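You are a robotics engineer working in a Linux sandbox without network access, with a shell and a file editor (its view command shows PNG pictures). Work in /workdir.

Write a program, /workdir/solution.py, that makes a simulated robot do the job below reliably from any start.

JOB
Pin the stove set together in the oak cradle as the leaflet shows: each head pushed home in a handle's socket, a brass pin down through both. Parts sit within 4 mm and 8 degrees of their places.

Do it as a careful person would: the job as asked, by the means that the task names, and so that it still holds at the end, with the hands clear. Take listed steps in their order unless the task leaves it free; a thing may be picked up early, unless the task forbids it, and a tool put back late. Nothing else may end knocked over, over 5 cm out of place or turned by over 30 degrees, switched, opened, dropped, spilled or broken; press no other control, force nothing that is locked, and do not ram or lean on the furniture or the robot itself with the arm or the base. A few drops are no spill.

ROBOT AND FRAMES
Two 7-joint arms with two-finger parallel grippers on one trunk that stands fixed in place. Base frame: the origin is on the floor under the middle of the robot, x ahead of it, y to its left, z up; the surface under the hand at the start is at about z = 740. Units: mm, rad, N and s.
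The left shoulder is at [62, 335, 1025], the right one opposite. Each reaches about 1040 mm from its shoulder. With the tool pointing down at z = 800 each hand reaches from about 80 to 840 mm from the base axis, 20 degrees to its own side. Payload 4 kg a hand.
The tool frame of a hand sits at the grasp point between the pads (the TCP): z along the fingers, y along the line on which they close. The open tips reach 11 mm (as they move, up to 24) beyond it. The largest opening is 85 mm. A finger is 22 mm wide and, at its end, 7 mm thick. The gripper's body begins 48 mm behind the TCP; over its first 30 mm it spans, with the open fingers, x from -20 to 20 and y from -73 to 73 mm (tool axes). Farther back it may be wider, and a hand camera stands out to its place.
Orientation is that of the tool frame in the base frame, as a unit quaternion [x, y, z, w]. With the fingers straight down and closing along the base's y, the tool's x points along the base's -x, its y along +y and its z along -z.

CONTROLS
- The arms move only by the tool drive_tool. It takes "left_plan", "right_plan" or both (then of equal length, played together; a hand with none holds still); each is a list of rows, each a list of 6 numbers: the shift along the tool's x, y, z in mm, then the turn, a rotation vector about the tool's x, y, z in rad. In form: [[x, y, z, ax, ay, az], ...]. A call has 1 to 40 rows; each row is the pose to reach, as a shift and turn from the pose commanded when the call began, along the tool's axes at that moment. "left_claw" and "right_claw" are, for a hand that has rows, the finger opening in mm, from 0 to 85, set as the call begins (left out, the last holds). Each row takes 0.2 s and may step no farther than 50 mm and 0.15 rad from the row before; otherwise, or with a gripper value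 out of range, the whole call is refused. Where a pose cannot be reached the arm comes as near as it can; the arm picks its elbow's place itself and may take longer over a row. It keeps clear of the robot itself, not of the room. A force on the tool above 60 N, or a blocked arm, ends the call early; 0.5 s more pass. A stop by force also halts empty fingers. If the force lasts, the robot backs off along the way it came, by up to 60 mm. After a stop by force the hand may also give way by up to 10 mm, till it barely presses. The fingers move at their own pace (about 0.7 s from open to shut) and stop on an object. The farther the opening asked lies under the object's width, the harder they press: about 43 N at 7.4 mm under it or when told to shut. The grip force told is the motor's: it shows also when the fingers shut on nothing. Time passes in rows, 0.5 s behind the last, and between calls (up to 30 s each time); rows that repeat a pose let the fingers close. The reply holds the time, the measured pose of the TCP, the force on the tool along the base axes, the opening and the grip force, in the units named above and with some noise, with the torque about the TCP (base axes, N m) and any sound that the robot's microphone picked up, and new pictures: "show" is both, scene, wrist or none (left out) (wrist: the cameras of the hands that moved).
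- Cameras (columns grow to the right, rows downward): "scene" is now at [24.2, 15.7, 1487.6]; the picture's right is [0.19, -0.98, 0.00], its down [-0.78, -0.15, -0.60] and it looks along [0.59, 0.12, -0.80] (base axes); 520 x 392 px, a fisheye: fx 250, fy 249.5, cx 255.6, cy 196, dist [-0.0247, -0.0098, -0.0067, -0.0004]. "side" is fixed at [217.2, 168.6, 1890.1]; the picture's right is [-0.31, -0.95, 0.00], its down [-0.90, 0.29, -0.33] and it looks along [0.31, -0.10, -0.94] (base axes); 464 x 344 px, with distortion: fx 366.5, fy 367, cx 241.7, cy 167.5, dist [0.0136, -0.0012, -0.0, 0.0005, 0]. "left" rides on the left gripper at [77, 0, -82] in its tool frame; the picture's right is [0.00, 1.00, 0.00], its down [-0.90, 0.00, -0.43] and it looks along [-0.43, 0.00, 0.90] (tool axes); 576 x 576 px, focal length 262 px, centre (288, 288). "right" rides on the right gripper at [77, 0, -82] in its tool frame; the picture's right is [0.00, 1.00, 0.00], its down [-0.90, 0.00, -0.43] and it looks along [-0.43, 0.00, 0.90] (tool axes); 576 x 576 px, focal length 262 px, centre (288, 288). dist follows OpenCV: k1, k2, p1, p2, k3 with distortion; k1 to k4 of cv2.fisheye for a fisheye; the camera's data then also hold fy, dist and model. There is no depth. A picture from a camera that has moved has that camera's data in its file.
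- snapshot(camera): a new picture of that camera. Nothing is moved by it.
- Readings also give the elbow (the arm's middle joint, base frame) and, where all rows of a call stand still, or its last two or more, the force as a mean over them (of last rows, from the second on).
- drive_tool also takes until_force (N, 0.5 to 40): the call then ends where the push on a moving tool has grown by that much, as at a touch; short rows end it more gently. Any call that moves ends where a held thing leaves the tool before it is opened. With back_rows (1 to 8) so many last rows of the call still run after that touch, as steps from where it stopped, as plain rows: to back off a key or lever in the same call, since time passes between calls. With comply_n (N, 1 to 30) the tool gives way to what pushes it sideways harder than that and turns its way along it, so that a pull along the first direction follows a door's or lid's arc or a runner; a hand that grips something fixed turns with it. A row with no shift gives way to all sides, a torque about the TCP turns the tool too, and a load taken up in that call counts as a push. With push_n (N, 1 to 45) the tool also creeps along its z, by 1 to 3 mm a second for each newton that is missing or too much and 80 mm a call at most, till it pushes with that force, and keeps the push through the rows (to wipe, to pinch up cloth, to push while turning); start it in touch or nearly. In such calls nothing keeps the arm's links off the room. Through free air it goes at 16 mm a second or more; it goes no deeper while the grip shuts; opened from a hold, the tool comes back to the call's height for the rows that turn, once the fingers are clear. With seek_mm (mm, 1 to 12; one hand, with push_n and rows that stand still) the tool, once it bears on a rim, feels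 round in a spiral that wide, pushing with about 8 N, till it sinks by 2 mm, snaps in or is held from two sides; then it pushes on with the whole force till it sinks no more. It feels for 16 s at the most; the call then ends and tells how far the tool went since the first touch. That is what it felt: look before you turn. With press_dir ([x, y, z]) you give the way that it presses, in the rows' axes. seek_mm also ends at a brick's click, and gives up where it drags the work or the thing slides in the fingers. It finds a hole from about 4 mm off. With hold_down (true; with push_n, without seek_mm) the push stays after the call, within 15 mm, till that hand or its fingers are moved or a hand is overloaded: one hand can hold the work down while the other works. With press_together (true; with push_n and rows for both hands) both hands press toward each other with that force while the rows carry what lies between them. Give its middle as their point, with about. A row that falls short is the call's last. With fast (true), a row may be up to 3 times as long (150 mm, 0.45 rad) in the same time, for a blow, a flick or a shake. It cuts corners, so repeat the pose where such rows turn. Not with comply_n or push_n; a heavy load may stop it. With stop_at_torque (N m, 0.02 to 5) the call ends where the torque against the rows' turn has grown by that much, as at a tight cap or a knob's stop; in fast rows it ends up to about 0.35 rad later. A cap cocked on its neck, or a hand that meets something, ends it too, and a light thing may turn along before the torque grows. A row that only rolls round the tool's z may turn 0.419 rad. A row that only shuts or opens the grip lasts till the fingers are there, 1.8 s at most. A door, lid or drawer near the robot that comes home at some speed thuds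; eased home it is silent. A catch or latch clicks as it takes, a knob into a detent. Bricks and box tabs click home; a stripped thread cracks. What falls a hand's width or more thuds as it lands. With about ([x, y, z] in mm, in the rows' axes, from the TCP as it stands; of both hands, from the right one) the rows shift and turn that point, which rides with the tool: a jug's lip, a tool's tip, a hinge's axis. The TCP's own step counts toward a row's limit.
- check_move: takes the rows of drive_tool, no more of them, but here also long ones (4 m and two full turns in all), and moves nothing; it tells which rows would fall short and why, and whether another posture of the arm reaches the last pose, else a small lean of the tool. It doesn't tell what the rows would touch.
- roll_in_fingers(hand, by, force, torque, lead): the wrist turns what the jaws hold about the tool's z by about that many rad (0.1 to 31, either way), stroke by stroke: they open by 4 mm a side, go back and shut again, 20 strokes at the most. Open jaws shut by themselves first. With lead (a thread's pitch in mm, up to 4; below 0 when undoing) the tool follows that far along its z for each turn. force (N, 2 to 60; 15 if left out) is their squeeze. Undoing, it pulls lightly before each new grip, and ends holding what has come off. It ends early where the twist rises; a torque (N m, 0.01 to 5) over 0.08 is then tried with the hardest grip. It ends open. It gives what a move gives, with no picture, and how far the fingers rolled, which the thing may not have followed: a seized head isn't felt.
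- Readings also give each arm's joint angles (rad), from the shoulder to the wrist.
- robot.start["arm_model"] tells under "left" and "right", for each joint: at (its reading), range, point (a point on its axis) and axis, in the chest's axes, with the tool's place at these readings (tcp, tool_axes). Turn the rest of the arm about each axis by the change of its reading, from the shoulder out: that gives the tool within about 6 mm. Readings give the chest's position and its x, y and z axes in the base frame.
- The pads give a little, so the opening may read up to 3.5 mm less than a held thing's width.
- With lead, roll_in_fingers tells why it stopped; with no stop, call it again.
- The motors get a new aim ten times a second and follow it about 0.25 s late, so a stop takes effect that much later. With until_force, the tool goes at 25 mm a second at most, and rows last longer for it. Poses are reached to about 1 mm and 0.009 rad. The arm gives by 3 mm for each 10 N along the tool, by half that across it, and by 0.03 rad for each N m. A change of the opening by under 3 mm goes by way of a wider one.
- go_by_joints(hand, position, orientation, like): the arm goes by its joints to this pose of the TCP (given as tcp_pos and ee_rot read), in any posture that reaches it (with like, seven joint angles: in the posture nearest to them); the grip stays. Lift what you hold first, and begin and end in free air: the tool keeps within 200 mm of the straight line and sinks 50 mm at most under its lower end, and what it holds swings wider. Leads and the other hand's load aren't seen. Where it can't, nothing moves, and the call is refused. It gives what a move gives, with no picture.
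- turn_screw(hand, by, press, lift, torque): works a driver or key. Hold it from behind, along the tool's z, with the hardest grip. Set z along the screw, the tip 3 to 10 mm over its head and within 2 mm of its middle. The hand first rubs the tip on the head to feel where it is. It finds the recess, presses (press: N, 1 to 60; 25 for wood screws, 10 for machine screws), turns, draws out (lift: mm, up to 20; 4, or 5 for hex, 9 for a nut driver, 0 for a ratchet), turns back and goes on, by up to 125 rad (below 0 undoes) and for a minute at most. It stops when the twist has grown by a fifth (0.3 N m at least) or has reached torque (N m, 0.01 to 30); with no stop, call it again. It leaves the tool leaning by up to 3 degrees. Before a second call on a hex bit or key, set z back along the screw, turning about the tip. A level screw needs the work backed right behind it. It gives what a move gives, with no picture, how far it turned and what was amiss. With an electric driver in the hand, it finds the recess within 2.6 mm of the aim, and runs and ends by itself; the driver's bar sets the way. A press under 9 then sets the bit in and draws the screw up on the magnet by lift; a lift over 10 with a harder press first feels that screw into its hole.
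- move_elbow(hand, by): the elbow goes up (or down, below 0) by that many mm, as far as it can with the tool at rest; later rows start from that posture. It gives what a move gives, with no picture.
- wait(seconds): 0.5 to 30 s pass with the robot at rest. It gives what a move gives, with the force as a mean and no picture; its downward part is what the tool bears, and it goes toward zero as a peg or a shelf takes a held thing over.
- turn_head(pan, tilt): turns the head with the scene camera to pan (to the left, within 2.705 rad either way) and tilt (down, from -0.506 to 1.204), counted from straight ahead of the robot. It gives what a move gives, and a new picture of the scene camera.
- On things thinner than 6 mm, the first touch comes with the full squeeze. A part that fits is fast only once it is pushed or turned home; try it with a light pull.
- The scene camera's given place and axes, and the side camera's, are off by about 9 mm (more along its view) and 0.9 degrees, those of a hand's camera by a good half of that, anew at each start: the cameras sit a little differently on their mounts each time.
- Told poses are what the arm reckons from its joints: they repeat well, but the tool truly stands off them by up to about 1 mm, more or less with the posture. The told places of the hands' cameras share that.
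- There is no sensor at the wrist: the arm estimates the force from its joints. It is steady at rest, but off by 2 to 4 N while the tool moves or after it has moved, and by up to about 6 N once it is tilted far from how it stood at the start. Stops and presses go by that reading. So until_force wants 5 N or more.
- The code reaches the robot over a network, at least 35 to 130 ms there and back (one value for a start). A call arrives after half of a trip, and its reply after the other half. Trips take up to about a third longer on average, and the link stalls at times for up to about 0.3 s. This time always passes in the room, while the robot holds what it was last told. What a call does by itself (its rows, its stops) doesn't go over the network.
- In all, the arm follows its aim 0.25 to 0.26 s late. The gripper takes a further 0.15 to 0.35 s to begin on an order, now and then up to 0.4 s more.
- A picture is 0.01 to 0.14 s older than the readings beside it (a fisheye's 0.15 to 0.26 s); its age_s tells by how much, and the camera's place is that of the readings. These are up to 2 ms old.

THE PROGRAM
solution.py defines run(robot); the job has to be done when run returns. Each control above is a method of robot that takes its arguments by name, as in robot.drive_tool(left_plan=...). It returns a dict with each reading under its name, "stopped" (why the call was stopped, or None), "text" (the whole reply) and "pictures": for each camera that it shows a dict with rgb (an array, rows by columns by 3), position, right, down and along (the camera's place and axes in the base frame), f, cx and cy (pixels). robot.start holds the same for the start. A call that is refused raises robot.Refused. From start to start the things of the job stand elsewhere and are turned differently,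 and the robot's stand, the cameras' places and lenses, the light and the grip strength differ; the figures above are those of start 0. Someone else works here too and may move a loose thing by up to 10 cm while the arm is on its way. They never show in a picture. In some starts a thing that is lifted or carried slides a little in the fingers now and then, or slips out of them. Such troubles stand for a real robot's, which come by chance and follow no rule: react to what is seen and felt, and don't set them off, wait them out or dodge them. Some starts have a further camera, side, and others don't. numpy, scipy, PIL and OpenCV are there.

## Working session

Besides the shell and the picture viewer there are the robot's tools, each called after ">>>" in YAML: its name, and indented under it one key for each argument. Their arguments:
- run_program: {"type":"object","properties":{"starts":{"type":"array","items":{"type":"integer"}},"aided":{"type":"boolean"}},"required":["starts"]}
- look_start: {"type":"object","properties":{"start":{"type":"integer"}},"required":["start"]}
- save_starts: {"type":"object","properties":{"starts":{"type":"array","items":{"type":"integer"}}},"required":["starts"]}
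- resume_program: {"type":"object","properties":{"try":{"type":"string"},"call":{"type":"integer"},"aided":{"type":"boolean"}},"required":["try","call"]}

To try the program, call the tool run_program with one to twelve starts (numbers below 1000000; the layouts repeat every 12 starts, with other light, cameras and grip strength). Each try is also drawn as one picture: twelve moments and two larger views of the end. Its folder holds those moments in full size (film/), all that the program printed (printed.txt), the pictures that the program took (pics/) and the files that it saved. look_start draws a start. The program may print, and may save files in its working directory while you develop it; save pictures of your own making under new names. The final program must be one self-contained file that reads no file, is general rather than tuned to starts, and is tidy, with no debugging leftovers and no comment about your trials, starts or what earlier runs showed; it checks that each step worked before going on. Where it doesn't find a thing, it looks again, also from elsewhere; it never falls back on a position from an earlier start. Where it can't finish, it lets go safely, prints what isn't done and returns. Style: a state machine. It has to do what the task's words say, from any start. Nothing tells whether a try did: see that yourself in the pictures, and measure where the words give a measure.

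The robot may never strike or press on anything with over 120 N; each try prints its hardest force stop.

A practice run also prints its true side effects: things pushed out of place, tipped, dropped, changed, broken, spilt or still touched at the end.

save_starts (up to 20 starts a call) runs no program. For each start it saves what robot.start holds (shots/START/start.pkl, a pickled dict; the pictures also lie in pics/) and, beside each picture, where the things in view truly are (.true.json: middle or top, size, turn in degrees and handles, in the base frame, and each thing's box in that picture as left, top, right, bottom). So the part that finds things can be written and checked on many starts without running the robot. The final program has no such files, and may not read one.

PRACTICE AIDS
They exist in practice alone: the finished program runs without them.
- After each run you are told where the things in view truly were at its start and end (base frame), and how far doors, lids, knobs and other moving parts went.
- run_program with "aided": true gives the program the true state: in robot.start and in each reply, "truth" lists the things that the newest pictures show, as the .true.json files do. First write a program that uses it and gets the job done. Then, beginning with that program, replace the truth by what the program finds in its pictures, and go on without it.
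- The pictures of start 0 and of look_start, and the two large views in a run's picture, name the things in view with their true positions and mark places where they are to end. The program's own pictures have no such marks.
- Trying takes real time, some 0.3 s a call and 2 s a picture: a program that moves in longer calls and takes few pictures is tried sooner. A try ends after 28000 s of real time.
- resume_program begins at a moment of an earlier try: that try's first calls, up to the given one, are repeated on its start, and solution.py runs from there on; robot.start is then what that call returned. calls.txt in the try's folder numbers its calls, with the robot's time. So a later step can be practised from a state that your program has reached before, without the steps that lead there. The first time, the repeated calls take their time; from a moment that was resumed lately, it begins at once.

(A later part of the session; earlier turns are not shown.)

View /workdir/runs/030_start92/film.png

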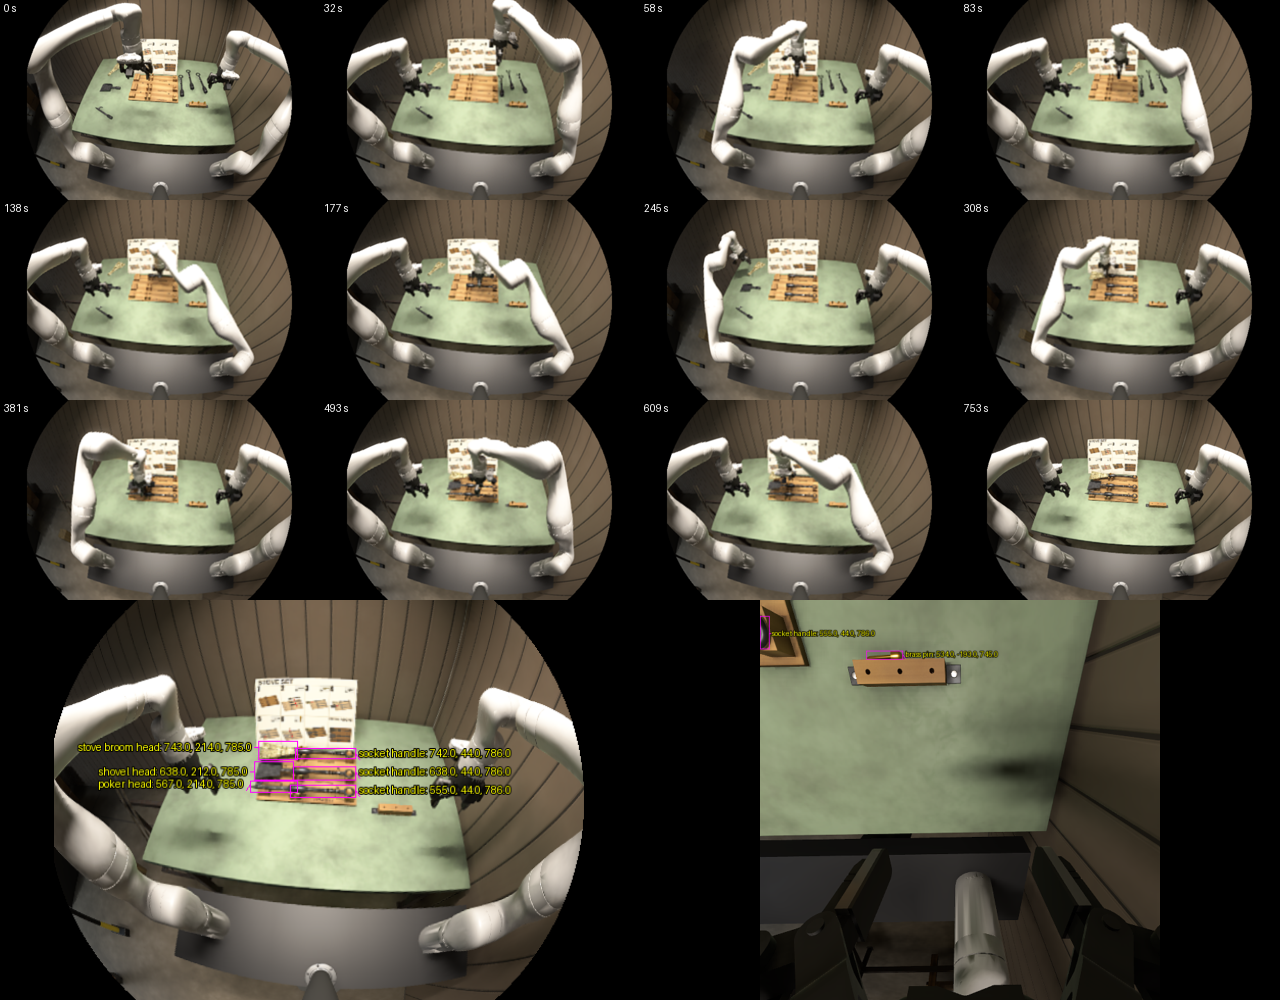

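```bash
cd /workdir && ls runs/030_start92/ runs/030_start92/film; ls runs/030_start92/pics/*.png | tail -40 | xargs -n1 basename | tr '\n' ' '; echo; tail -90 runs/030_start92/calls.txt | cut -c1-110; wc -l src/*.py; grep -n "^def \|^class \|    def " src/*.py | cut -c1-110 | awk -F: '{printf "%s:%s:%s\n", $1,$2,$3}' | sed 's/src\///' | grep -E "^(4|5|6)" 
```

```text
runs/030_start92/:
calls.txt
film
film.png
pics
printed.txt
solution.py

runs/030_start92/film:
00_0s.png
01_32s.png
02_58s.png
03_83s.png
04_138s.png
05_177s.png
06_245s.png
07_308s.png
08_381s.png
09_493s.png
10_609s.png
11_753s.png
197_left.png 201_left.png 203_left.png 205_left.png 207_left.png 214_left.png 219_right.png 221_right.png 226_right.png 230_right.png 235_right.png 237_right.png 239_right.png 245_right.png 249_right.png 254_right.png 266_right.png 270_right.png 274_right.png 278_right.png 282_right.png 284_right.png 286_right.png 291_left.png 293_left.png 299_right.png 303_right.png 305_right.png 310_right.png 312_right.png 314_right.png 320_right.png 325_right.png 329_right.png 333_right.png 337_right.png 342_right.png 346_right.png 350_right.png 354_right.png 
224 477.0 s drive_tool
225 478.7 s drive_tool
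226 493.4 s go_by_joints
227 494.3 s drive_tool
228 495.9 s drive_tool
229 495.9 s snapshot
230 497.0 s drive_tool
231 498.8 s go_by_joints
232 499.8 s drive_tool
233 499.8 s snapshot
234 500.9 s drive_tool
235 506.2 s go_by_joints
236 507.2 s drive_tool
237 507.2 s snapshot
238 508.3 s drive_tool
239 510.4 s go_by_joints
240 511.3 s drive_tool
241 511.4 s snapshot
242 520.4 s drive_tool
243 523.3 s go_by_joints
244 523.4 s snapshot
245 528.6 s go_by_joints
246 528.7 s snapshot
247 535.2 s go_by_joints
248 535.3 s snapshot
249 541.8 s go_by_joints
250 546.2 s go_by_joints
251 547.9 s drive_tool
252 548.0 s snapshot
253 550.6 s go_by_joints
254 550.7 s snapshot
255 569.5 s go_by_joints
256 577.9 s go_by_joints
257 578.9 s drive_tool
258 580.5 s drive_tool
259 580.5 s snapshot
260 582.2 s drive_tool
261 583.1 s drive_tool
262 586.1 s drive_tool
263 586.2 s snapshot
264 587.2 s drive_tool
265 587.3 s snapshot
266 589.1 s drive_tool
267 591.1 s drive_tool
268 593.1 s drive_tool
269 596.6 s drive_tool
270 596.7 s snapshot
271 597.8 s drive_tool
272 597.9 s snapshot
273 599.8 s drive_tool
274 599.9 s snapshot
275 604.9 s drive_tool
276 606.5 s drive_tool
277 608.6 s drive_tool
278 610.5 s drive_tool
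279 610.6 s snapshot
280 652.0 s go_by_joints
281 653.0 s drive_tool
282 654.5 s drive_tool
283 654.6 s snapshot
284 655.6 s drive_tool
285 657.8 s go_by_joints
286 658.8 s drive_tool
287 658.8 s snapshot
288 659.9 s drive_tool
289 665.5 s go_by_joints
290 666.5 s drive_tool
291 666.5 s snapshot
292 667.6 s drive_tool
293 669.4 s go_by_joints
294 670.3 s drive_tool
295 670.4 s snapshot
296 699.8 s drive_tool
297 705.0 s go_by_joints
298 705.9 s drive_tool
299 706.0 s snapshot
300 707.0 s drive_tool
301 709.1 s go_by_joints
302 710.0 s drive_tool
303 710.1 s snapshot
304 711.1 s drive_tool
305 716.8 s go_by_joints
306 717.7 s drive_tool
307 717.8 s snapshot
308 718.8 s drive_tool
309 720.6 s go_by_joints
310 721.6 s drive_tool
311 721.6 s snapshot
312 750.5 s drive_tool
313 752.7 s go_by_joints
   18 src/00_head.py
   67 src/10_geometry.py
  146 src/20_shapes.py
  193 src/30_models.py
  175 src/35_arm.py
  187 src/40_view.py
  125 src/45_find.py
  258 src/50_scene.py
  360 src/60_plan.py
  406 src/70_job.py
 1935 total
40_view.py:3:class View
40_view.py:6:    def __init__(self, picture, arm, opening)
40_view.py:15:    def camera(self)
40_view.py:19:    def tints(self)
40_view.py:23:    def beside_fingers(self)
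40_view.py:39:    def project(self, points)
40_view.py:45:    def ray(self, pixel)
40_view.py:48:    def shows(self, pixels)
40_view.py:52:    def silhouettes(self, bodies)
40_view.py:66:    def sample(self, image, pixels)
40_view.py:69:    def edge_offsets(self, pixels, normals, reach)
40_view.py:87:class Body
40_view.py:90:    def __init__(self, shape, pose, leeway=(0, 0, 0, 0, 0, 0))
40_view.py:97:    def shown(self)
40_view.py:101:    def evidence(self)
40_view.py:105:    def outline(self, view, others=())
40_view.py:123:def fit(sightings, reaches=(6, 4, 3, 2, 1.5), mounts=(), covers=())
40_view.py:174:def locate(body, views, leeway, covers=(), reaches=(6, 4, 3, 2, 1.5))
45_find.py:6:def table_colour(views)
45_find.py:13:def material_share(view, material)
45_find.py:17:    def over(value, limit, softness=0.06)
45_find.py:20:    def within(value, low, high)
45_find.py:34:def has_colour(body, views, material, covers)
45_find.py:45:def stencil(view, material, known=(), holes=3)
45_find.py:54:def pin_rays(view, known)
45_find.py:66:def triangulate_pin(views, known)
45_find.py:78:def outside(hull, points)
45_find.py:83:class TopView
45_find.py:86:    def __init__(self, views, material, level, cell, area=WORK_AREA, known=())
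45_find.py:99:    def clip(self, hull)
45_find.py:102:    def outline(self)
45_find.py:107:    def best_match(self, kind, yaws)
50_scene.py:15:class Part(Body)
50_scene.py:18:    def __init__(self, kind, pose)
50_scene.py:24:    def standing(self)
50_scene.py:28:    def roll(self)
50_scene.py:32:    def lies_flat(self, level)
50_scene.py:39:    def stray(self)
50_scene.py:43:    def leeway_at_rest(self, share=1.0)
50_scene.py:49:def find_cradle(views)
50_scene.py:54:def calibrate(cradle, views)
50_scene.py:69:class Scene
50_scene.py:72:    def __init__(self, cradle, views)
50_scene.py:84:    def things(self, but=None)
50_scene.py:87:    def obstacles(self, but=None)
50_scene.py:90:    def seat(self, kind, lane)
50_scene.py:100:    def seated(self, kind, lane)
50_scene.py:103:    def in_lane(self, lane)
50_scene.py:106:    def note_seated(self)
50_scene.py:117:    def offset(self, part, lane)
50_scene.py:124:    def sits(self, part, lane)
50_scene.py:129:    def loose(self, kind=None)
50_scene.py:132:    def missing(self)
50_scene.py:137:    def free_holes(self)
50_scene.py:142:    def register(self, view)
50_scene.py:149:    def update(self, part, views, leeway)
50_scene.py:159:    def update_held(self, part, view)
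50_scene.py:175:    def still_there(self, part, views, leeway)
50_scene.py:180:    def review(self, views)
50_scene.py:190:    def search(self, views, area=WORK_AREA)
50_scene.py:203:    def find(self, kind, views, area)
50_scene.py:219:    def is_real(self, kind, found, views)
50_scene.py:225:    def guesses(self, kind, views, area)
50_scene.py:241:    def match(self, kind, views, area, level, leeway)
60_plan.py:14:class Grip
60_plan.py:23:    def release(self)
60_plan.py:26:    def setting_down(self, part, spot)
60_plan.py:34:    def taken(self, pose)
60_plan.py:40:class Plan
60_plan.py:49:def lying_grip(kind, own_roll, place, camera_side, pitch, roll, swivel, play)
60_plan.py:71:def standing_grip(lean, spin)
60_plan.py:80:def grips_for(kind, standing=False, own_roll=0)
60_plan.py:92:def hover(pose)
60_plan.py:97:def raised(arm, pose)
60_plan.py:104:def arrival(arm, pose)
60_plan.py:110:def viewpoint(arm, target, distance, yaw, obstacles)
60_plan.py:121:def lifted(part, pose)
60_plan.py:125:def entry(part, goal, lane)
60_plan.py:130:class Planner
60_plan.py:133:    def __init__(self, scene, arms)
60_plan.py:138:    def swing_is_free(self, arm, pose)
60_plan.py:147:    def passes(self, arm, pose, opening, bodies, margin)
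60_plan.py:154:    def way_out(self, part, grip, pose)
60_plan.py:166:    def can_take(self, arm, part, grip, leniency=0.0)
60_plan.py:182:    def can_put(self, arm, part, grip, goal, lane, margin=0.3)
60_plan.py:190:    def route(self, arm, part, grip, start, end)
60_plan.py:211:    def goals(self, part, grip, lane)
60_plan.py:225:    def choices(self, part)
60_plan.py:233:    def takes(self, part)
60_plan.py:237:    def seatings(self, part, lane, choices, spread)
60_plan.py:249:    def works(self, plan)
60_plan.py:254:    def direct(self, part, lane, limit)
60_plan.py:263:    def adjusted_goal(self, plan, grip)
60_plan.py:274:    def spots(self, part)
60_plan.py:285:    def move_to(self, arm, part, grip, start, spot)
60_plan.py:291:    def put_aside(self, arm, part, grip, start)
60_plan.py:298:    def remove(self, part)
60_plan.py:302:    def staged(self, part)
60_plan.py:320:    def uncover(self, stray)
60_plan.py:333:    def in_the_way(self, part, kind, lane)
60_plan.py:338:    def plan(self, kind, lane, may_undo)
60_plan.py:354:    def best_direct(self, parts, lane, limit)
```

```bash
cd /workdir && cat src/60_plan.py
```

```text
# ---------------------------------------------------------------- planning

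CARRY_HEIGHT = TABLE_Z + 85     # a carried part's lowest point; all things in the scene stay under it
TRAVEL_HEIGHT = TABLE_Z + 150   # the TCP's, when an arm goes by its joints
LOOK_OPENING = 70
ROLL_LIMIT = 2.85               # of the last joint, with a part in the hand
RUN_UP = 43.0                   # how far in front of its seat a head is lined up
MARGINS = (2.5, 1, 0, -1.5)     # room around the fingers; less of it as long as no plan is found
PLAYS = {18: 0, 9: 2, 5: 5}     # by how much the open fingers are wider than the part, and the cost of that
TAIL_UP = frame(rotation=turn(EY, 1.2))


@dataclass(eq=False)
class Grip:
    """A way to take a part; both poses are the tool's, in the part's frame."""
    cost: float
    width: float
    opening: int
    take: np.ndarray    # with the fingers still open
    hold: np.ndarray    # once they have shut and turned the part to suit them

    @property
    def release(self):
        return round(self.width + 10)

    def setting_down(self, part, spot):
        """A part that is held on its side is put down nearly so; it then topples onto the spot."""
        roll = np.degrees(np.arctan2(self.hold[1, 2], -self.hold[2, 2]))
        if abs(roll) < 35 or part.kind is PIN:
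            return spot
        pose = spot @ frame(rotation=turn(EX, np.sign(roll) * 22 - roll))
        return shifted(pose, EZ * (TABLE_Z - lowest(part.shape, pose)))

    def taken(self, pose):
        """Where a part at this pose is, once the fingers have shut."""
        return pose @ self.take @ inverse(self.hold)


@dataclass
class Plan:
    arm: Arm
    part: Part
    grip: Grip
    goal: np.ndarray    # the part's pose at the end
    lane: str = None    # None where it is only put down to be taken anew
    cost: float = 0.0


def lying_grip(kind, own_roll, place, camera_side, pitch, roll, swivel, play):
    """The fingers across a lying part: pitched toward its x, rolled about it and swivelled about the vertical."""
    opening = round((place.width + 22 * np.sin(np.radians(abs(swivel)))) / np.cos(np.radians(swivel)) + play)
    level = turn(EY, -pitch) @ tool_rotation(kind.camera_side + camera_side)
    rotation = turn(EX, roll) @ level
    corners = np.array([(a, b * (width / 2 + 7), finger_reach(width))
                        for a in (11, -11) for b in (1, -1) for width in (opening, place.width)])
    back = (-place.depth - (corners @ rotation.T)[:, 2].min()) / -rotation[2, 2]
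    beyond = finger_reach(place.width) - back
    cos, sin = np.cos(np.radians(pitch)), np.sin(np.radians(abs(pitch)))
    covered = 11 / cos + min(11 / cos, beyond / max(sin, 1e-6))
    if beyond * cos + 11 * sin < min(3, place.width / 7) or covered < 10:
        return None
    middle = frame((place.x, 0, 0))
    hand = backed(frame((np.sign(pitch) * (11 / cos - covered / 2), 0, 0), level), back)
    take = frame(rotation=turn(EX, -own_roll) @ turn(EZ, swivel) @ turn(EX, roll)) @ hand
    rolled = roll - own_roll if place.rounded and kind is not PIN else 90 * round((roll - own_roll) / 90)
    cost = (place.cost + abs(pitch) / 10 + abs(roll) / (5 if place.rounded else 2) + abs(swivel) / 5
            + PLAYS[play] + 8 * (camera_side != 0))
    return Grip(cost, place.width, opening, middle @ take, middle @ frame(rotation=turn(EX, rolled)) @ hand)


def standing_grip(lean, spin):
    """The fingers on the head of an upright pin."""
    width = PIN.places[0].width
    hand = frame(rotation=turn(EY, lean - 90) @ tool_rotation(180))
    hand = backed(hand, finger_reach(width) - 4.0 * np.cos(np.radians(lean)))
    return Grip(lean / 10, width, 30, frame(rotation=turn(EX, spin)) @ hand, hand)


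@cache
def grips_for(kind, standing=False, own_roll=0):
    """All ways to take a part, the easiest first."""
    if standing:
        grips = [standing_grip(*choice) for choice in product((0, 8, 15, 22, 29, 36), range(0, 360, 30))]
    else:
        pitches = (0, 5, 10, 16, 24, 32, 38, 44) if kind is not PIN else (0, 15, 30, 48, 55, 60)
        choices = product(kind.places, (0, 180), both_ways(pitches), both_ways((0, 5, 10, 15, 20)),
                          both_ways((0, 20, 35)), PLAYS)
        grips = [lying_grip(kind, own_roll, *choice) for choice in choices]
    return sorted((grip for grip in grips if grip and grip.cost < 24), key=lambda grip: grip.cost)


def hover(pose):
    """Where the hand stands to look, before it goes in along its fingers."""
    return backed(pose, max(65, (TABLE_Z + 100 - pose[2, 3]) / -pose[2, 2]))


def raised(arm, pose):
    """A pose at the height for travel, drawn toward the shoulder as far as the arm needs it."""
    pose = shifted(pose, EZ * max(TRAVEL_HEIGHT - pose[2, 3], 0))
    inward = unit((arm.kinematics.shoulder - pose[:3, 3]) * (1, 1, 0))
    return shifted(pose, inward * max(14 - arm.kinematics.slack(pose), 0) * 1.3)


def arrival(arm, pose):
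    """Where the arm ends its travel on the way to a pose."""
    above = raised(arm, pose)
    return above if arm.reaches(above, 0) else pose


def viewpoint(arm, target, distance, yaw, obstacles):
    """A pose from which the hand's camera has the target in its middle, or None."""
    toward = heading(target - arm.kinematics.shoulder)
    for lean in range(0, 50, 5):
        rotation = tool_rotation(yaw, lean, toward)
        pose = frame(target - rotation @ (distance * unit((-0.12, 0, 1)) + CAMERA_IN_TOOL[:3, 3]), rotation)
        if arm.reaches(pose, 20) and clearance(make_hand(85), pose, obstacles, 20) >= 20:
            return pose
    return None


def lifted(part, pose):
    return shifted(pose, EZ * max(CARRY_HEIGHT - lowest(part.shape, pose), 0))


def entry(part, goal, lane):
    """The pose over which a part is carried: its goal, or for a head the start of its run-up."""
    return goal @ frame((-RUN_UP, 0, 0)) @ TAIL_UP if lane and part.kind in HEADS.values() else goal


class Planner:
    """Finds grips and ways that the arms can reach and that touch nothing else."""

    def __init__(self, scene, arms):
        self.scene, self.arms = scene, arms
        self.margin = MARGINS[0]
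        self.tried = []       # the tool's poses at which the part in question was to be taken so far

    def swing_is_free(self, arm, pose):
        """Whether the hand stays clear of everything when the arm goes to the pose by its joints."""
        hand = make_hand(85)
        for joints in np.linspace(arm.read("joint angles"), arm.kinematics.posture(pose), 16)[1:-1]:
            passing = arm.kinematics.forward(joints)[0]
            if lowest(hand, passing) < CARRY_HEIGHT or clearance(hand, passing, self.scene.surroundings, 15) < 15:
                return False
        return True

    def passes(self, arm, pose, opening, bodies, margin):
        """Whether the hand can go in to the pose along its fingers."""
        hand = make_hand(opening)
        return (all(clearance(hand, backed(pose, back), bodies, 5) >= margin for back in (0, 10, 25, 45))
                and arm.reaches(pose) and arm.reaches(hover(pose))
                and clearance(make_hand(LOOK_OPENING), hover(pose), bodies, 5) >= 4)

    def way_out(self, part, grip, pose):
        """How far along its x a part must be drawn, out of a socket or from under something, to be lifted."""
        others, hand = self.scene.obstacles(but=part), make_hand(round(grip.width))
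        for shift in both_ways(range(0, 60, 6)):
            drawn = pose @ frame((shift, 0, 0))
            needed = 1 if shift else -1.5
            if (all(clearance(part.shape, shifted(drawn, up * EZ), others, 2) > needed for up in range(8, 56, 6))
                    and all(clearance(hand, shifted(pose, 3 * EZ) @ frame((x, 0, 0)) @ grip.hold, others, 2) > -1
                            for x in np.linspace(0, shift, 5)[1:] if shift)):
                return shift
        return None

    def can_take(self, arm, part, grip, leniency=0.0):
        """The finger tips may come down to whatever the part lies on."""
        pose, taken = part.pose @ grip.take, grip.taken(part.pose)
        above, others = lifted(part, taken) @ grip.hold, self.scene.things(but=part)
        margin = self.margin - leniency
        if not (lowest(make_hand(grip.opening), pose) > TABLE_Z - 1 - leniency and arm.reaches(pose)
                and self.passes(arm, shifted(pose, 3.5 * EZ), grip.opening, self.scene.obstacles(), margin)
                and arm.reaches(above) and abs(arm.kinematics.posture(above)[6]) < ROLL_LIMIT
                and arm.winds_alike(arrival(arm, hover(pose)), above)):
            return False
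        before, after = (clearance(part.shape, shifted(at, 3 * EZ), others, 1) for at in (part.pose, taken))
        between_fingers = clearance(make_hand(0), backed(shifted(pose, 3.5 * EZ), 3), others, 1)
        return (after > before - 2 and between_fingers > -0.5 - leniency
                and sum(np.less(gap(pose, tried), (6, 12)).all() for tried in self.tried) < 2
                and not (part.stray and self.margin > 0 and self.way_out(part, grip, taken) is None))

    def can_put(self, arm, part, grip, goal, lane, margin=0.3):
        others, start = self.scene.obstacles(but=part), entry(part, goal, lane)
        hand = make_hand(round(grip.width))
        return (all(arm.reaches(pose @ grip.hold) for pose in (start, lifted(part, start)))
                and lowest(hand, goal @ grip.hold) > TABLE_Z - 2
                and self.passes(arm, goal @ grip.hold, grip.release, others, margin)
                and clearance(hand, start @ grip.hold, others, 5) >= margin)

    def route(self, arm, part, grip, start, end):
        """Tool poses that carry the part from over its start to over its end, or None."""
        start, end = lifted(part, start), lifted(part, end)
        hand, hold, room = make_hand(round(grip.width)), grip.hold, self.scene.surroundings
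        for bulge, extra_turn in product((0, 80, 160), (0, 360, -360)):
            middle = between(start, end, 0.5, extra_turn)
            middle = lifted(part, shifted(middle, bulge * unit((arm.kinematics.shoulder - middle[:3, 3]) * (1, 1, 0))))
            if abs(wrap(gap(start, middle)[1])) > 170:
                continue
            legs = [(start, middle), (middle, end)] if bulge or extra_turn else [(start, end)]
            poses = [pose for leg in legs for pose in way(*leg, 30, 6)]
            postures = [arm.kinematics.posture(pose @ hold) for pose in [start] + poses]
            if any(joints is None for joints in postures):
                continue
            if np.abs(np.diff(postures, axis=0)).max() > 0.7 or np.abs(postures)[:, 6].max() > ROLL_LIMIT:
                continue
            if all(clearance(hand, pose @ hold, room, 10) > 4 and clearance(part.shape, pose, room, 10) > 4
                   for pose in poses):
                return [pose @ hold for pose in poses]
        return None

    def goals(self, part, grip, lane):
        """(cost, pose) for a part's seat: a handle may go in rolled, a pin turned about itself."""
        seat = self.scene.seat(part.kind, lane)
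        if part.kind is HANDLE:
            return [(abs(roll) / 4, seat @ frame(rotation=turn(EX, roll))) for roll in (0, -6, -12, -16, -20, 8)]
        if part.kind is PIN:
            facing = heading((seat @ grip.hold)[:3, 0]) - heading(-self.scene.cradle.pose[:3, 0])
            tips = apply(grip.hold, [(x, 0, finger_reach(grip.width)) for x in (-11, 11)])
            drop = max(2, tips[:, 0].max() - 4.5)      # the rest of the way it falls by itself
            lean = max(0, angle_between(grip.hold[:3, 2], EX) - 36) / 3
            return [(lean + abs(spin) / 30, seat @ frame((-drop, 0, 0), turn(EX, facing + spin)))
                    for spin in (0, -15, 20, 45, -45, 70, -70, 90, -90)]
        return [(0, seat)]

    def choices(self, part):
        """(cost, arm, grip) within reach, the easiest first."""
        own_roll = 15 * round(part.roll / 15) if abs(part.roll) > 20 else 0
        choices = [(grip.cost + 5 * (arm.side != part.kind.side), arm, grip)
                   for grip in grips_for(part.kind, part.standing, own_roll)
                   for arm in self.arms if arm.kinematics.slack(part.pose @ grip.take) >= 12]
        return sorted(choices, key=lambda choice: choice[0])

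    def takes(self, part):
        """The easiest few (arm, grip) with which the part can be taken."""
        return islice(((arm, grip) for _, arm, grip in self.choices(part) if self.can_take(arm, part, grip)), 8)

    def seatings(self, part, lane, choices, spread):
        """Plans whose seat is within reach and free, up to a spread of costs, the easiest first."""
        plans = []
        for cost, arm, grip in choices:
            if cost > min((plan.cost for plan in plans), default=14) + spread:
                break
            for extra, goal in self.goals(part, grip, lane):
                if self.can_put(arm, part, grip, goal, lane):
                    slack = min(arm.kinematics.slack(pose @ grip.hold) for pose in (goal, entry(part, goal, lane)))
                    plans.append(Plan(arm, part, grip, goal, lane, cost + extra + max(0, 30 - slack) / 8))
        return sorted(plans, key=lambda plan: plan.cost)

    def works(self, plan):
        arm, part, grip = plan.arm, plan.part, plan.grip
        return (self.can_take(arm, part, grip)
                and self.route(arm, part, grip, grip.taken(part.pose), entry(part, plan.goal, plan.lane)) is not None)

    def direct(self, part, lane, limit):
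        """The easiest plan that takes the part straight to its seat."""
        choices = ((cost, arm, grip) for cost, arm, grip in self.choices(part)
                   if cost < limit and self.can_take(arm, part, grip))
        plans = self.seatings(part, lane, choices, 2.5)
        if part.standing:
            plans.sort(key=lambda plan: plan.cost + gap(plan.grip.taken(part.pose), plan.goal)[1] / 200)
        return first(plan for plan in plans if plan.cost < limit + 2 and self.works(plan))

    def adjusted_goal(self, plan, grip):
        """The plan's goal, rolled a little if the arm needs that with the part as it is really held; or None."""
        arm, part, lane = plan.arm, plan.part, plan.lane
        has_slid = max(gap(grip.hold, plan.grip.hold)) > 4
        for roll in both_ways((0, 1.5, 3)):
            goal = plan.goal @ frame(rotation=turn(EX, roll))
            if (all(arm.reaches(pose @ grip.hold, 8) for pose in (goal, entry(part, goal, lane)))
                    and (not has_slid or self.can_put(arm, part, grip, goal, lane, -1))):
                return goal
        return None

    def spots(self, part):
        """Poses on the table in which the part has room around it, the nearest first."""
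        run_ups = Body(Shape(8.0).box((-113, 147), (146, 200), (0, 60)), self.scene.cradle.pose)
        others = self.scene.obstacles(but=part) + [run_ups]
        grid = product(range(360, 860, 50), range(-480, 560, 50), range(0, 360, 45))
        poses = [part.kind.lying(*spot) for spot in grid]
        for pose in sorted(poses, key=lambda pose: np.dot(gap(part.pose, pose), (1, 0.7))):
            inside = outside(self.scene.table, apply(pose, part.shape.points)).max() < -20
            if inside and clearance(part.shape, pose, others, 35) >= 35:
                yield pose

    def move_to(self, arm, part, grip, start, spot):
        """A plan that puts the part down on the spot, or None."""
        goal = grip.setting_down(part, spot)
        works = self.can_put(arm, part, grip, goal, None) and self.route(arm, part, grip, start, goal)
        return Plan(arm, part, grip, goal) if works else None

    def put_aside(self, arm, part, grip, start):
        """A plan that puts the part down anywhere on the table, or a pin back in the block."""
        holes = [hole @ frame(rotation=turn(EX, spin))
                 for hole in self.scene.free_holes() for spin in range(0, 360, 45) if part.kind is PIN]
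        spots = chain(islice(self.spots(part), 200), holes)
        return first(self.move_to(arm, part, grip, start, spot) for spot in spots)

    def remove(self, part):
        """A plan that takes the part and puts it down anywhere."""
        return first(self.put_aside(arm, part, grip, grip.taken(part.pose)) for arm, grip in self.takes(part))

    def staged(self, part):
        """A plan that puts the part where it can be taken with an easier grip."""
        takes = list(self.takes(part))
        if not takes:
            return None
        lane = first(lane for kind, lane in STEPS if kind is part.kind and not self.scene.seated(kind, lane))
        arm = next(arm for arm in self.arms if arm.side == part.kind.side)
        onward = self.seatings(part, lane, ((grip.cost, arm, grip) for grip in grips_for(part.kind)), 1)[:6]
        found = part.pose
        for spot in islice(self.spots(part), 500 if onward else 0):
            part.pose = spot
            useful = any(self.works(plan) for plan in onward)
            part.pose = found
            plan = useful and first(self.move_to(arm, part, grip, grip.taken(found), spot) for arm, grip in takes)
            if plan:
                return plan
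        return self.remove(part) if part.stray else None

    def uncover(self, stray):
        """A plan that begins to clear the lanes which keep the fingers from a stray part."""
        scene, parts = self.scene, self.scene.parts
        lanes = sorted(filter(scene.in_lane, LANE_X),
                       key=lambda lane: clearance(stray.shape, stray.pose, scene.in_lane(lane), 100))
        for cleared in [[lane] for lane in lanes[:2]] + [lanes[:2]] * (len(lanes) > 1):
            scene.parts = [part for part in parts if part.lane not in cleared]
            helps = first(self.takes(stray))
            scene.parts = parts
            if helps:
                return self.remove(scene.in_lane(cleared[0])[-1])
        return None

    def in_the_way(self, part, kind, lane):
        """Whether a loose part lies where a head of another kind has to go."""
        return (kind in HEADS.values() and part.kind is not kind
                and clearance(kind.shape, self.scene.seat(kind, lane), [part], 18) < 18)

    def plan(self, kind, lane, may_undo):
        """The next move toward a step, or None. Parts that lie astray or in the way come first."""
        urgent = [part for part in self.scene.loose() if part.stray or self.in_the_way(part, kind, lane)]
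        for margin, part in product(MARGINS, urgent):
            self.margin = margin
            plan = part.kind is kind and self.direct(part, lane, 9) or self.staged(part)
            if plan := plan or may_undo and margin <= 1 and self.uncover(part):
                return plan
        parts = [part for part in self.scene.loose(kind) if part not in urgent]
        for margin in MARGINS:
            self.margin = margin
            if plan := (self.best_direct(parts, lane, 9) or first(self.staged(part) for part in parts)
                        or self.best_direct(self.scene.loose(kind), lane, 16)):
                return plan
        return None

    def best_direct(self, parts, lane, limit):
        """A part close beside the cradle goes first: it is harder to take once that fills up."""
        plans = [plan for part in parts if (plan := self.direct(part, lane, limit))]
        return min(plans, default=None,
                   key=lambda plan: plan.cost + clearance(plan.part.shape, plan.part.pose, [self.scene.cradle], 30) / 5)
```

```bash
cd /workdir && cat src/70_job.py
```

```text
# ---------------------------------------------------------------- the job

class State(Enum):
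    SURVEY = auto()      # find the cradle, calibrate the cameras on it, find the parts
    CHOOSE = auto()      # take up the leaflet's next step and plan it
    SEARCH = auto()      # look for parts whose places aren't known
    APPROACH = auto()    # go over the part and look whether it is still there
    DESCEND = auto()     # put the open fingers around it
    GRIP = auto()
    CARRY = auto()
    LINE_UP = auto()     # bring the held part exactly before its seat
    INSERT = auto()      # lay the handle in, push the head home, sink the pin
    PUT_ASIDE = auto()   # find a free spot for a part that can't go in as it is held
    SET_DOWN = auto()
    LOWER = auto()       # with no better way left, let the part down where it is
    RELEASE = auto()
    CHECK = auto()       # see where the part has come to rest
    INSPECT = auto()     # look over all lanes, before the pins and after them
    FINISH = auto()      # clear the hands and report
    END = auto()


# Arm, target and yaw of the pictures that cover the table.
OVERVIEW = (("right", (620, -340), 90), ("right", (680, -280), 180), ("right", (630, -60), 90),
            ("left", (650, 180), 90), ("left", (660, 400), 90))
# After a blocked insertion, the part is moved by so many mm along the camera's line of sight.
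SECOND_GUESSES = (0, 1.5, -1.5, 3, -3)


class Job:
    def __init__(self, robot):
        self.robot = robot
        self.arms = {side: Arm(robot, side) for side in ("left", "right")}
        self.scene = self.planner = self.plan = None
        self.hold = None             # the tool's pose in the frame of the part in the fingers
        self.drift = np.eye(4)       # takes the working arm's readings to the scene's frame
        self.last_seen = None        # where a lost part was
        self.tries = Counter()

    def run(self):
        state = State.SURVEY
        while state is not State.END:
            try:
                state = getattr(self, state.name.lower())()
            except Exception as error:      # whatever goes wrong, the hands have to end empty and clear
                print(f"{state.name} failed: {error!r}")
                state = self.fallback(state)

    def fallback(self, failed):
        if failed is State.FINISH:
            return State.END
        if self.hold is not None and failed not in (State.LOWER, State.RELEASE):
            return State.LOWER
        if not self.may_try("fallback", 5):
            return State.FINISH
        return State.CHOOSE if self.planner else State.SURVEY

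    # -- the states

    def survey(self):
        if not self.may_try("survey", 3):
            return State.FINISH
        views = self.overview(self.tries["survey"] - 1)
        for arm in self.arms.values():
            arm.table_colour = table_colour([view for view in views if view.arm is arm])
        cradle = find_cradle(views)
        if cradle is None:
            return State.SURVEY
        middle = apply(cradle.pose, (10, -30, 20))
        close = self.photograph([(side, middle, 260, yaw) for side in self.arms for yaw in (90, 180, 270)])
        calibrate(cradle, close + views)
        if cradle.support < 0.65 - 0.05 * self.tries["survey"]:
            return State.SURVEY
        self.scene = Scene(cradle, views + close)
        self.planner = Planner(self.scene, list(self.arms.values()))
        self.scene.search(views)
        return State.CHOOSE

    def choose(self):
        scene = self.scene
        if scene.missing():
            return State.SEARCH
        scene.note_seated()
        step = first(step for step in STEPS if not scene.seated(*step))
        if step in ((PIN, "broom"), None) and self.may_try(("inspect", step), 1):
            return State.INSPECT
        if step is None or not self.may_try(step, 20):
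            return State.FINISH
        self.plan = self.planner.plan(*step, may_undo=self.tries["undo"] < 8)
        if self.plan:
            return State.APPROACH
        return self.forget(scene.loose(step[0])) if self.may_try(("no plan", step), 2) else State.FINISH

    def search(self):
        attempt = self.tries["search"]
        if not self.may_try("search", 6):
            return State.FINISH
        if self.last_seen is not None and attempt % 2 == 0:
            spot = np.r_[self.last_seen[:2], TABLE_Z]
            side = "left" if spot[1] > self.scene.cradle.pose[1, 3] + 50 else "right"
            distance = 220 if self.scene.missing() == [PIN] and attempt != 2 else 300
            yaws = (80 + 12 * attempt, 170 + 12 * attempt)
            views = self.photograph([(side, spot + turn(EZ, yaw) @ (0, aside * distance, 0), distance, yaw)
                                     for yaw in yaws for aside in (0.35, -0.35)])
            self.scene.search(views, (spot[:2] - 320, spot[:2] + 320))
        else:
            self.scene.search(self.overview(attempt // 2))
        if not self.scene.missing():
            self.tries["search"], self.last_seen = 0, None
        return State.CHOOSE

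    def approach(self):
        arm, part, grip = self.plan.arm, self.plan.part, self.plan.grip
        if not self.travel(arm, hover(part.pose @ grip.take)):
            return State.CHOOSE
        self.open(arm, LOOK_OPENING)
        there = self.scene.still_there(part, [self.look(arm)], part.leeway_at_rest())
        free = there and self.planner.can_take(arm, part, grip, leniency=1.5)
        self.planner.tried.append(part.pose @ grip.take)
        if not there:
            return self.forget([part])
        return State.DESCEND if free else State.CHOOSE

    def descend(self):
        arm, part, grip = self.plan.arm, self.plan.part, self.plan.grip
        arm.grip(grip.opening)
        self.steer(backed(part.pose @ grip.take, 40))
        for _ in range(3):
            self.steer(part.pose @ grip.take, step=5, until_force=8)
            blocked = gap(self.drift @ arm.pose, part.pose @ grip.take)[0] > 4
            if blocked or not self.scene.still_there(part, [self.look(arm)], part.leeway_at_rest(0.5)):
                self.withdraw(arm)
                return self.forget([part])
            if gap(self.drift @ arm.pose, part.pose @ grip.take)[0] < 2:
                break
        return State.GRIP

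    def grip(self):
        arm, part, lane = self.plan.arm, self.plan.part, self.plan.lane
        arm.grip(0)
        self.tries["insert"] = self.tries["put aside"] = 0
        self.tries["undo"] += part.lane is not None
        self.hold, part.lane = self.plan.grip.hold, None
        if not self.holding():
            return self.lose()
        if lane and part.kind is not HANDLE:
            along, across, angle = self.scene.offset(part, lane)
            if along > -RUN_UP + 8 and across < 4 and angle < 10:      # it is on its way in already
                return State.INSERT
        return State.CARRY

    def carry(self):
        plan, part = self.plan, self.plan.part
        if shift := self.planner.way_out(part, self.actual_grip(), self.held()):
            self.steer(shifted(self.held(), 1.5 * EZ) @ frame((shift, 0, 0)) @ self.hold, step=8)
        self.steer(lifted(part, self.held()) @ self.hold, step=15)
        if not self.holding():
            return self.lose()
        route = self.planner.route(plan.arm, part, self.actual_grip(), self.held(), entry(part, plan.goal, plan.lane))
        start, self.drift = plan.arm.pose, np.eye(4)
        arrived = route is not None and plan.arm.follow(route + route[-1:])
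        if route and not arrived and self.holding():      # back the way it came
            reached = np.argmin([sum(gap(plan.arm.pose, pose)) for pose in route])
            plan.arm.follow(route[reached::-1] + [start] * 2)
        self.spare_walls(plan.arm)
        if not self.holding():
            return self.lose()
        if not arrived:
            return State.PUT_ASIDE
        return State.LINE_UP if plan.lane else State.SET_DOWN

    def line_up(self):
        plan, part = self.plan, self.plan.part
        for _ in range(4):
            if not self.sight():
                return State.PUT_ASIDE if self.holding() else self.lose()
            goal = self.planner.adjusted_goal(plan, self.actual_grip())
            if goal is None:
                return State.PUT_ASIDE
            plan.goal = goal
            ready = self.ready_pose()
            distance, angle = gap(self.held(), ready)
            if distance < 1.2 and angle < 1.5 and gap(self.held() @ part.kind.lead, ready @ part.kind.lead)[0] < 0.8:
                break
            if distance > 15:
                self.steer(shifted(ready, 10 * EZ) @ self.hold, step=15)
            else:
                self.steer(ready @ self.hold, step=4, until_force=10)
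            if not self.holding():
                return self.lose()
        return State.INSERT

    def insert(self):
        plan, kind = self.plan, self.plan.part.kind
        ready, direction = self.ready_pose(), self.insertion()
        travel = (plan.goal - ready)[:3, 3] @ direction
        forces, enough = {HANDLE: ((7,), 8), PIN: ((8, 14), 3)}.get(kind, ((13, 20), 3))
        for force in forces:
            self.steer(shifted(ready, (travel + force) * direction) @ self.hold, step=3, until_force=force)
            if not self.holding():
                return self.lose()
            short = (plan.goal - self.held())[:3, 3] @ direction
            if short < enough:
                return State.RELEASE
            if short > travel - 12:      # it stands on the rim
                break
        if short < 8:
            return State.RELEASE
        self.steer(ready @ self.hold, step=8)
        if not self.holding():
            return self.lose()
        if self.may_try("insert", len(SECOND_GUESSES) - 1):
            return State.LINE_UP
        if kind is PIN:      # the head's hole may not be where it is believed to be
            self.forget([self.scene.seated(HEADS[plan.lane], plan.lane)])
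        return State.PUT_ASIDE

    def put_aside(self):
        arm, part = self.plan.arm, self.plan.part
        part.pose = self.held()
        plan = self.may_try("put aside", 3) and self.planner.put_aside(arm, part, self.actual_grip(), part.pose)
        self.plan = plan or self.plan
        return State.CARRY if plan else State.LOWER

    def set_down(self):
        self.sight()
        self.steer(shifted(self.plan.goal, 30 * EZ) @ self.hold, step=15)
        self.steer(shifted(self.plan.goal, -8 * EZ) @ self.hold, step=4, until_force=7)
        return State.RELEASE if self.holding() else self.lose()

    def lower(self):
        height = lowest(self.plan.part.shape, self.held()) - TABLE_Z
        self.steer(shifted(self.held(), -(height + 8) * EZ) @ self.hold, step=4, until_force=7)
        return State.RELEASE

    def release(self):
        arm, part = self.plan.arm, self.plan.part
        part.pose, self.hold = self.held(), None
        arm.grip(self.plan.grip.release)
        self.withdraw(arm)
        self.planner.tried.clear()
        return State.CHECK

    def check(self):
        scene, part, lane = self.scene, self.plan.part, self.plan.lane
        if lane and gap(part.pose, self.plan.goal)[0] < 9:
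            part.pose = scene.seat(part.kind, lane)
        elif abs(part.roll) > 35:      # it has toppled
            return self.forget([part])
        elif not lane and not part.standing:
            part.pose = part.kind.flattened(part.pose)
        views = [self.look(self.plan.arm)]
        if lane and part.kind is not HANDLE:
            self.see_handle(views[0])
        in_socket = lane and part.kind in HEADS.values() and scene.update(part, views, IN_SOCKET)
        return State.CHOOSE if in_socket or scene.update(part, views, part.leeway_at_rest()) else self.forget([part])

    def inspect(self):
        targets = apply(self.scene.cradle.pose, [(10, y, AXIS_HEIGHT) for y in (-120, 120)])
        self.scene.review(self.photograph([("right", target, 230, 180) for target in targets]))
        return State.CHOOSE

    def finish(self):
        undone = [f"{kind.name} in the {lane} lane" for kind, lane in STEPS
                  if not (self.scene and self.scene.seated(kind, lane))]
        print("Not done: " + ", ".join(undone) if undone else "The stove set is pinned together.")
        for arm in self.arms.values():
            self.fly(arm, arm.home)
        return State.END

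    # -- keeping count and losing track

    def may_try(self, what, limit):
        self.tries[what] += 1
        return self.tries[what] <= limit

    def forget(self, parts):
        self.last_seen = parts[0].pose[:3, 3] if len(parts) == 1 else None
        self.scene.parts = [part for part in self.scene.parts if part not in parts]
        return State.SEARCH

    def lose(self):
        """The part isn't in the fingers."""
        arm, part = self.plan.arm, self.plan.part
        print(f"the {part.kind.name} isn't in the fingers")
        part.pose, self.hold = self.held(), None
        arm.grip(self.plan.grip.release)
        self.withdraw(arm)
        return self.forget([part])

    # -- moving the empty hands

    def travel(self, arm, pose):
        """Bring a hand to the pose, with the other one out of the way."""
        for other in self.arms.values():
            if other is not arm:
                self.fly(other, other.home)
        return self.fly(arm, pose)

    def fly(self, arm, pose):
        distance, angle = gap(arm.pose, pose)
        if distance > 30 or angle > 15:
            if arm.pose[2, 3] < TRAVEL_HEIGHT - 5:
                arm.move(raised(arm, arm.pose))
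            above = arrival(arm, pose)
            free = self.planner is None or self.planner.swing_is_free(arm, above)
            if not (free and arm.swing(above) or arm.swing(arm.home) and arm.swing(above)):
                return False
        return max(gap(arm.pose, pose)) < 3 or arm.move(pose)

    def open(self, arm, opening):
        if abs(arm.opening - opening) > 5:
            arm.grip(opening)

    def withdraw(self, arm):
        arm.move(hover(arm.pose), step=15)
        self.spare_walls(arm)
        self.open(arm, LOOK_OPENING)

    def spare_walls(self, arm):
        """The elbow drifts outward as the hand turns; near a wall it is raised again."""
        walls = self.scene.walls
        if walls.shape.distance(apply(inverse(walls.pose), [arm.read("elbow")]), 125) < 125:
            arm.raise_elbow()

    # -- looking

    def look(self, arm):
        view = arm.look()
        if self.scene:
            told = view.tool
            self.scene.register(view)
            self.drift = view.tool @ inverse(told)
        return view

    def photograph(self, shots):
        """Pictures for a list of (side, target, distance, yaw)."""
        views = []
        for side, target, distance, yaw in shots:
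            arm = self.arms[side]
            pose = viewpoint(arm, target, distance, yaw, self.scene.obstacles() if self.scene else ())
            if pose is not None and self.travel(arm, pose):
                self.open(arm, 85)
                views.append(self.look(arm))
        return views

    def overview(self, attempt):
        """Pictures of the whole table; each further attempt takes them from elsewhere."""
        return self.photograph([(side, np.array([x - 50 * attempt, y + 15 * attempt, TABLE_Z]), 420, yaw + 35 * attempt)
                                for side, (x, y), yaw in OVERVIEW])

    def see_handle(self, view):
        """Place the lane's handle exactly, and with it the goal of its head or pin."""
        scene, plan = self.scene, self.plan
        handle, before = scene.seated(HANDLE, plan.lane), scene.seat(plan.part.kind, plan.lane)
        handle.pose = scene.seat(HANDLE, plan.lane)
        there = scene.update(handle, [view], IN_SADDLES)
        plan.goal = scene.seat(plan.part.kind, plan.lane) @ inverse(before) @ plan.goal
        return there

    def sight(self):
        """See the held part and its seat in one picture; tells whether both are there."""
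        scene, arm, part = self.scene, self.plan.arm, self.plan.part
        part.pose = self.held()
        view = self.look(arm)
        part.pose = self.held()
        if not scene.update_held(part, view):
            return False
        self.hold = inverse(part.pose) @ self.drift @ arm.pose
        if self.plan.lane and part.kind is not HANDLE and not self.see_handle(view) and part.kind is not PIN:
            self.forget([scene.seated(HANDLE, self.plan.lane)])
            return False
        return True

    # -- moving a held part

    def holding(self):
        return self.plan.arm.opening > 2 and abs(self.plan.arm.opening - self.plan.grip.width) < 6

    def actual_grip(self):
        return replace(self.plan.grip, hold=self.hold)

    def held(self):
        """The pose of the part in the fingers."""
        return self.drift @ self.plan.arm.pose @ inverse(self.hold)

    def steer(self, pose, **options):
        """Move the working hand to a pose in the scene's frame."""
        return self.plan.arm.move(inverse(self.drift) @ pose, **options)

    def insertion(self):
        """The direction in which the part goes into its seat."""
        return -EZ if self.plan.part.kind is HANDLE else self.plan.goal[:3, 0]

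    def ready_pose(self):
        """The part's pose just before it meets its seat."""
        plan, kind, direction = self.plan, self.plan.part.kind, self.insertion()
        pose = entry(plan.part, plan.goal, plan.lane)
        pose = shifted(pose, EZ * {HANDLE: 20.0, PIN: PIN_POINT - 4}.get(kind, 0.3))
        sight_line = pose[:3, 3] - (pose @ self.hold @ plan.arm.mount)[:3, 3]
        across = unit(sight_line - direction * (sight_line @ direction))
        return shifted(pose, across * SECOND_GUESSES[self.tries["insert"]])


def run(robot):
    Job(robot).run()
```

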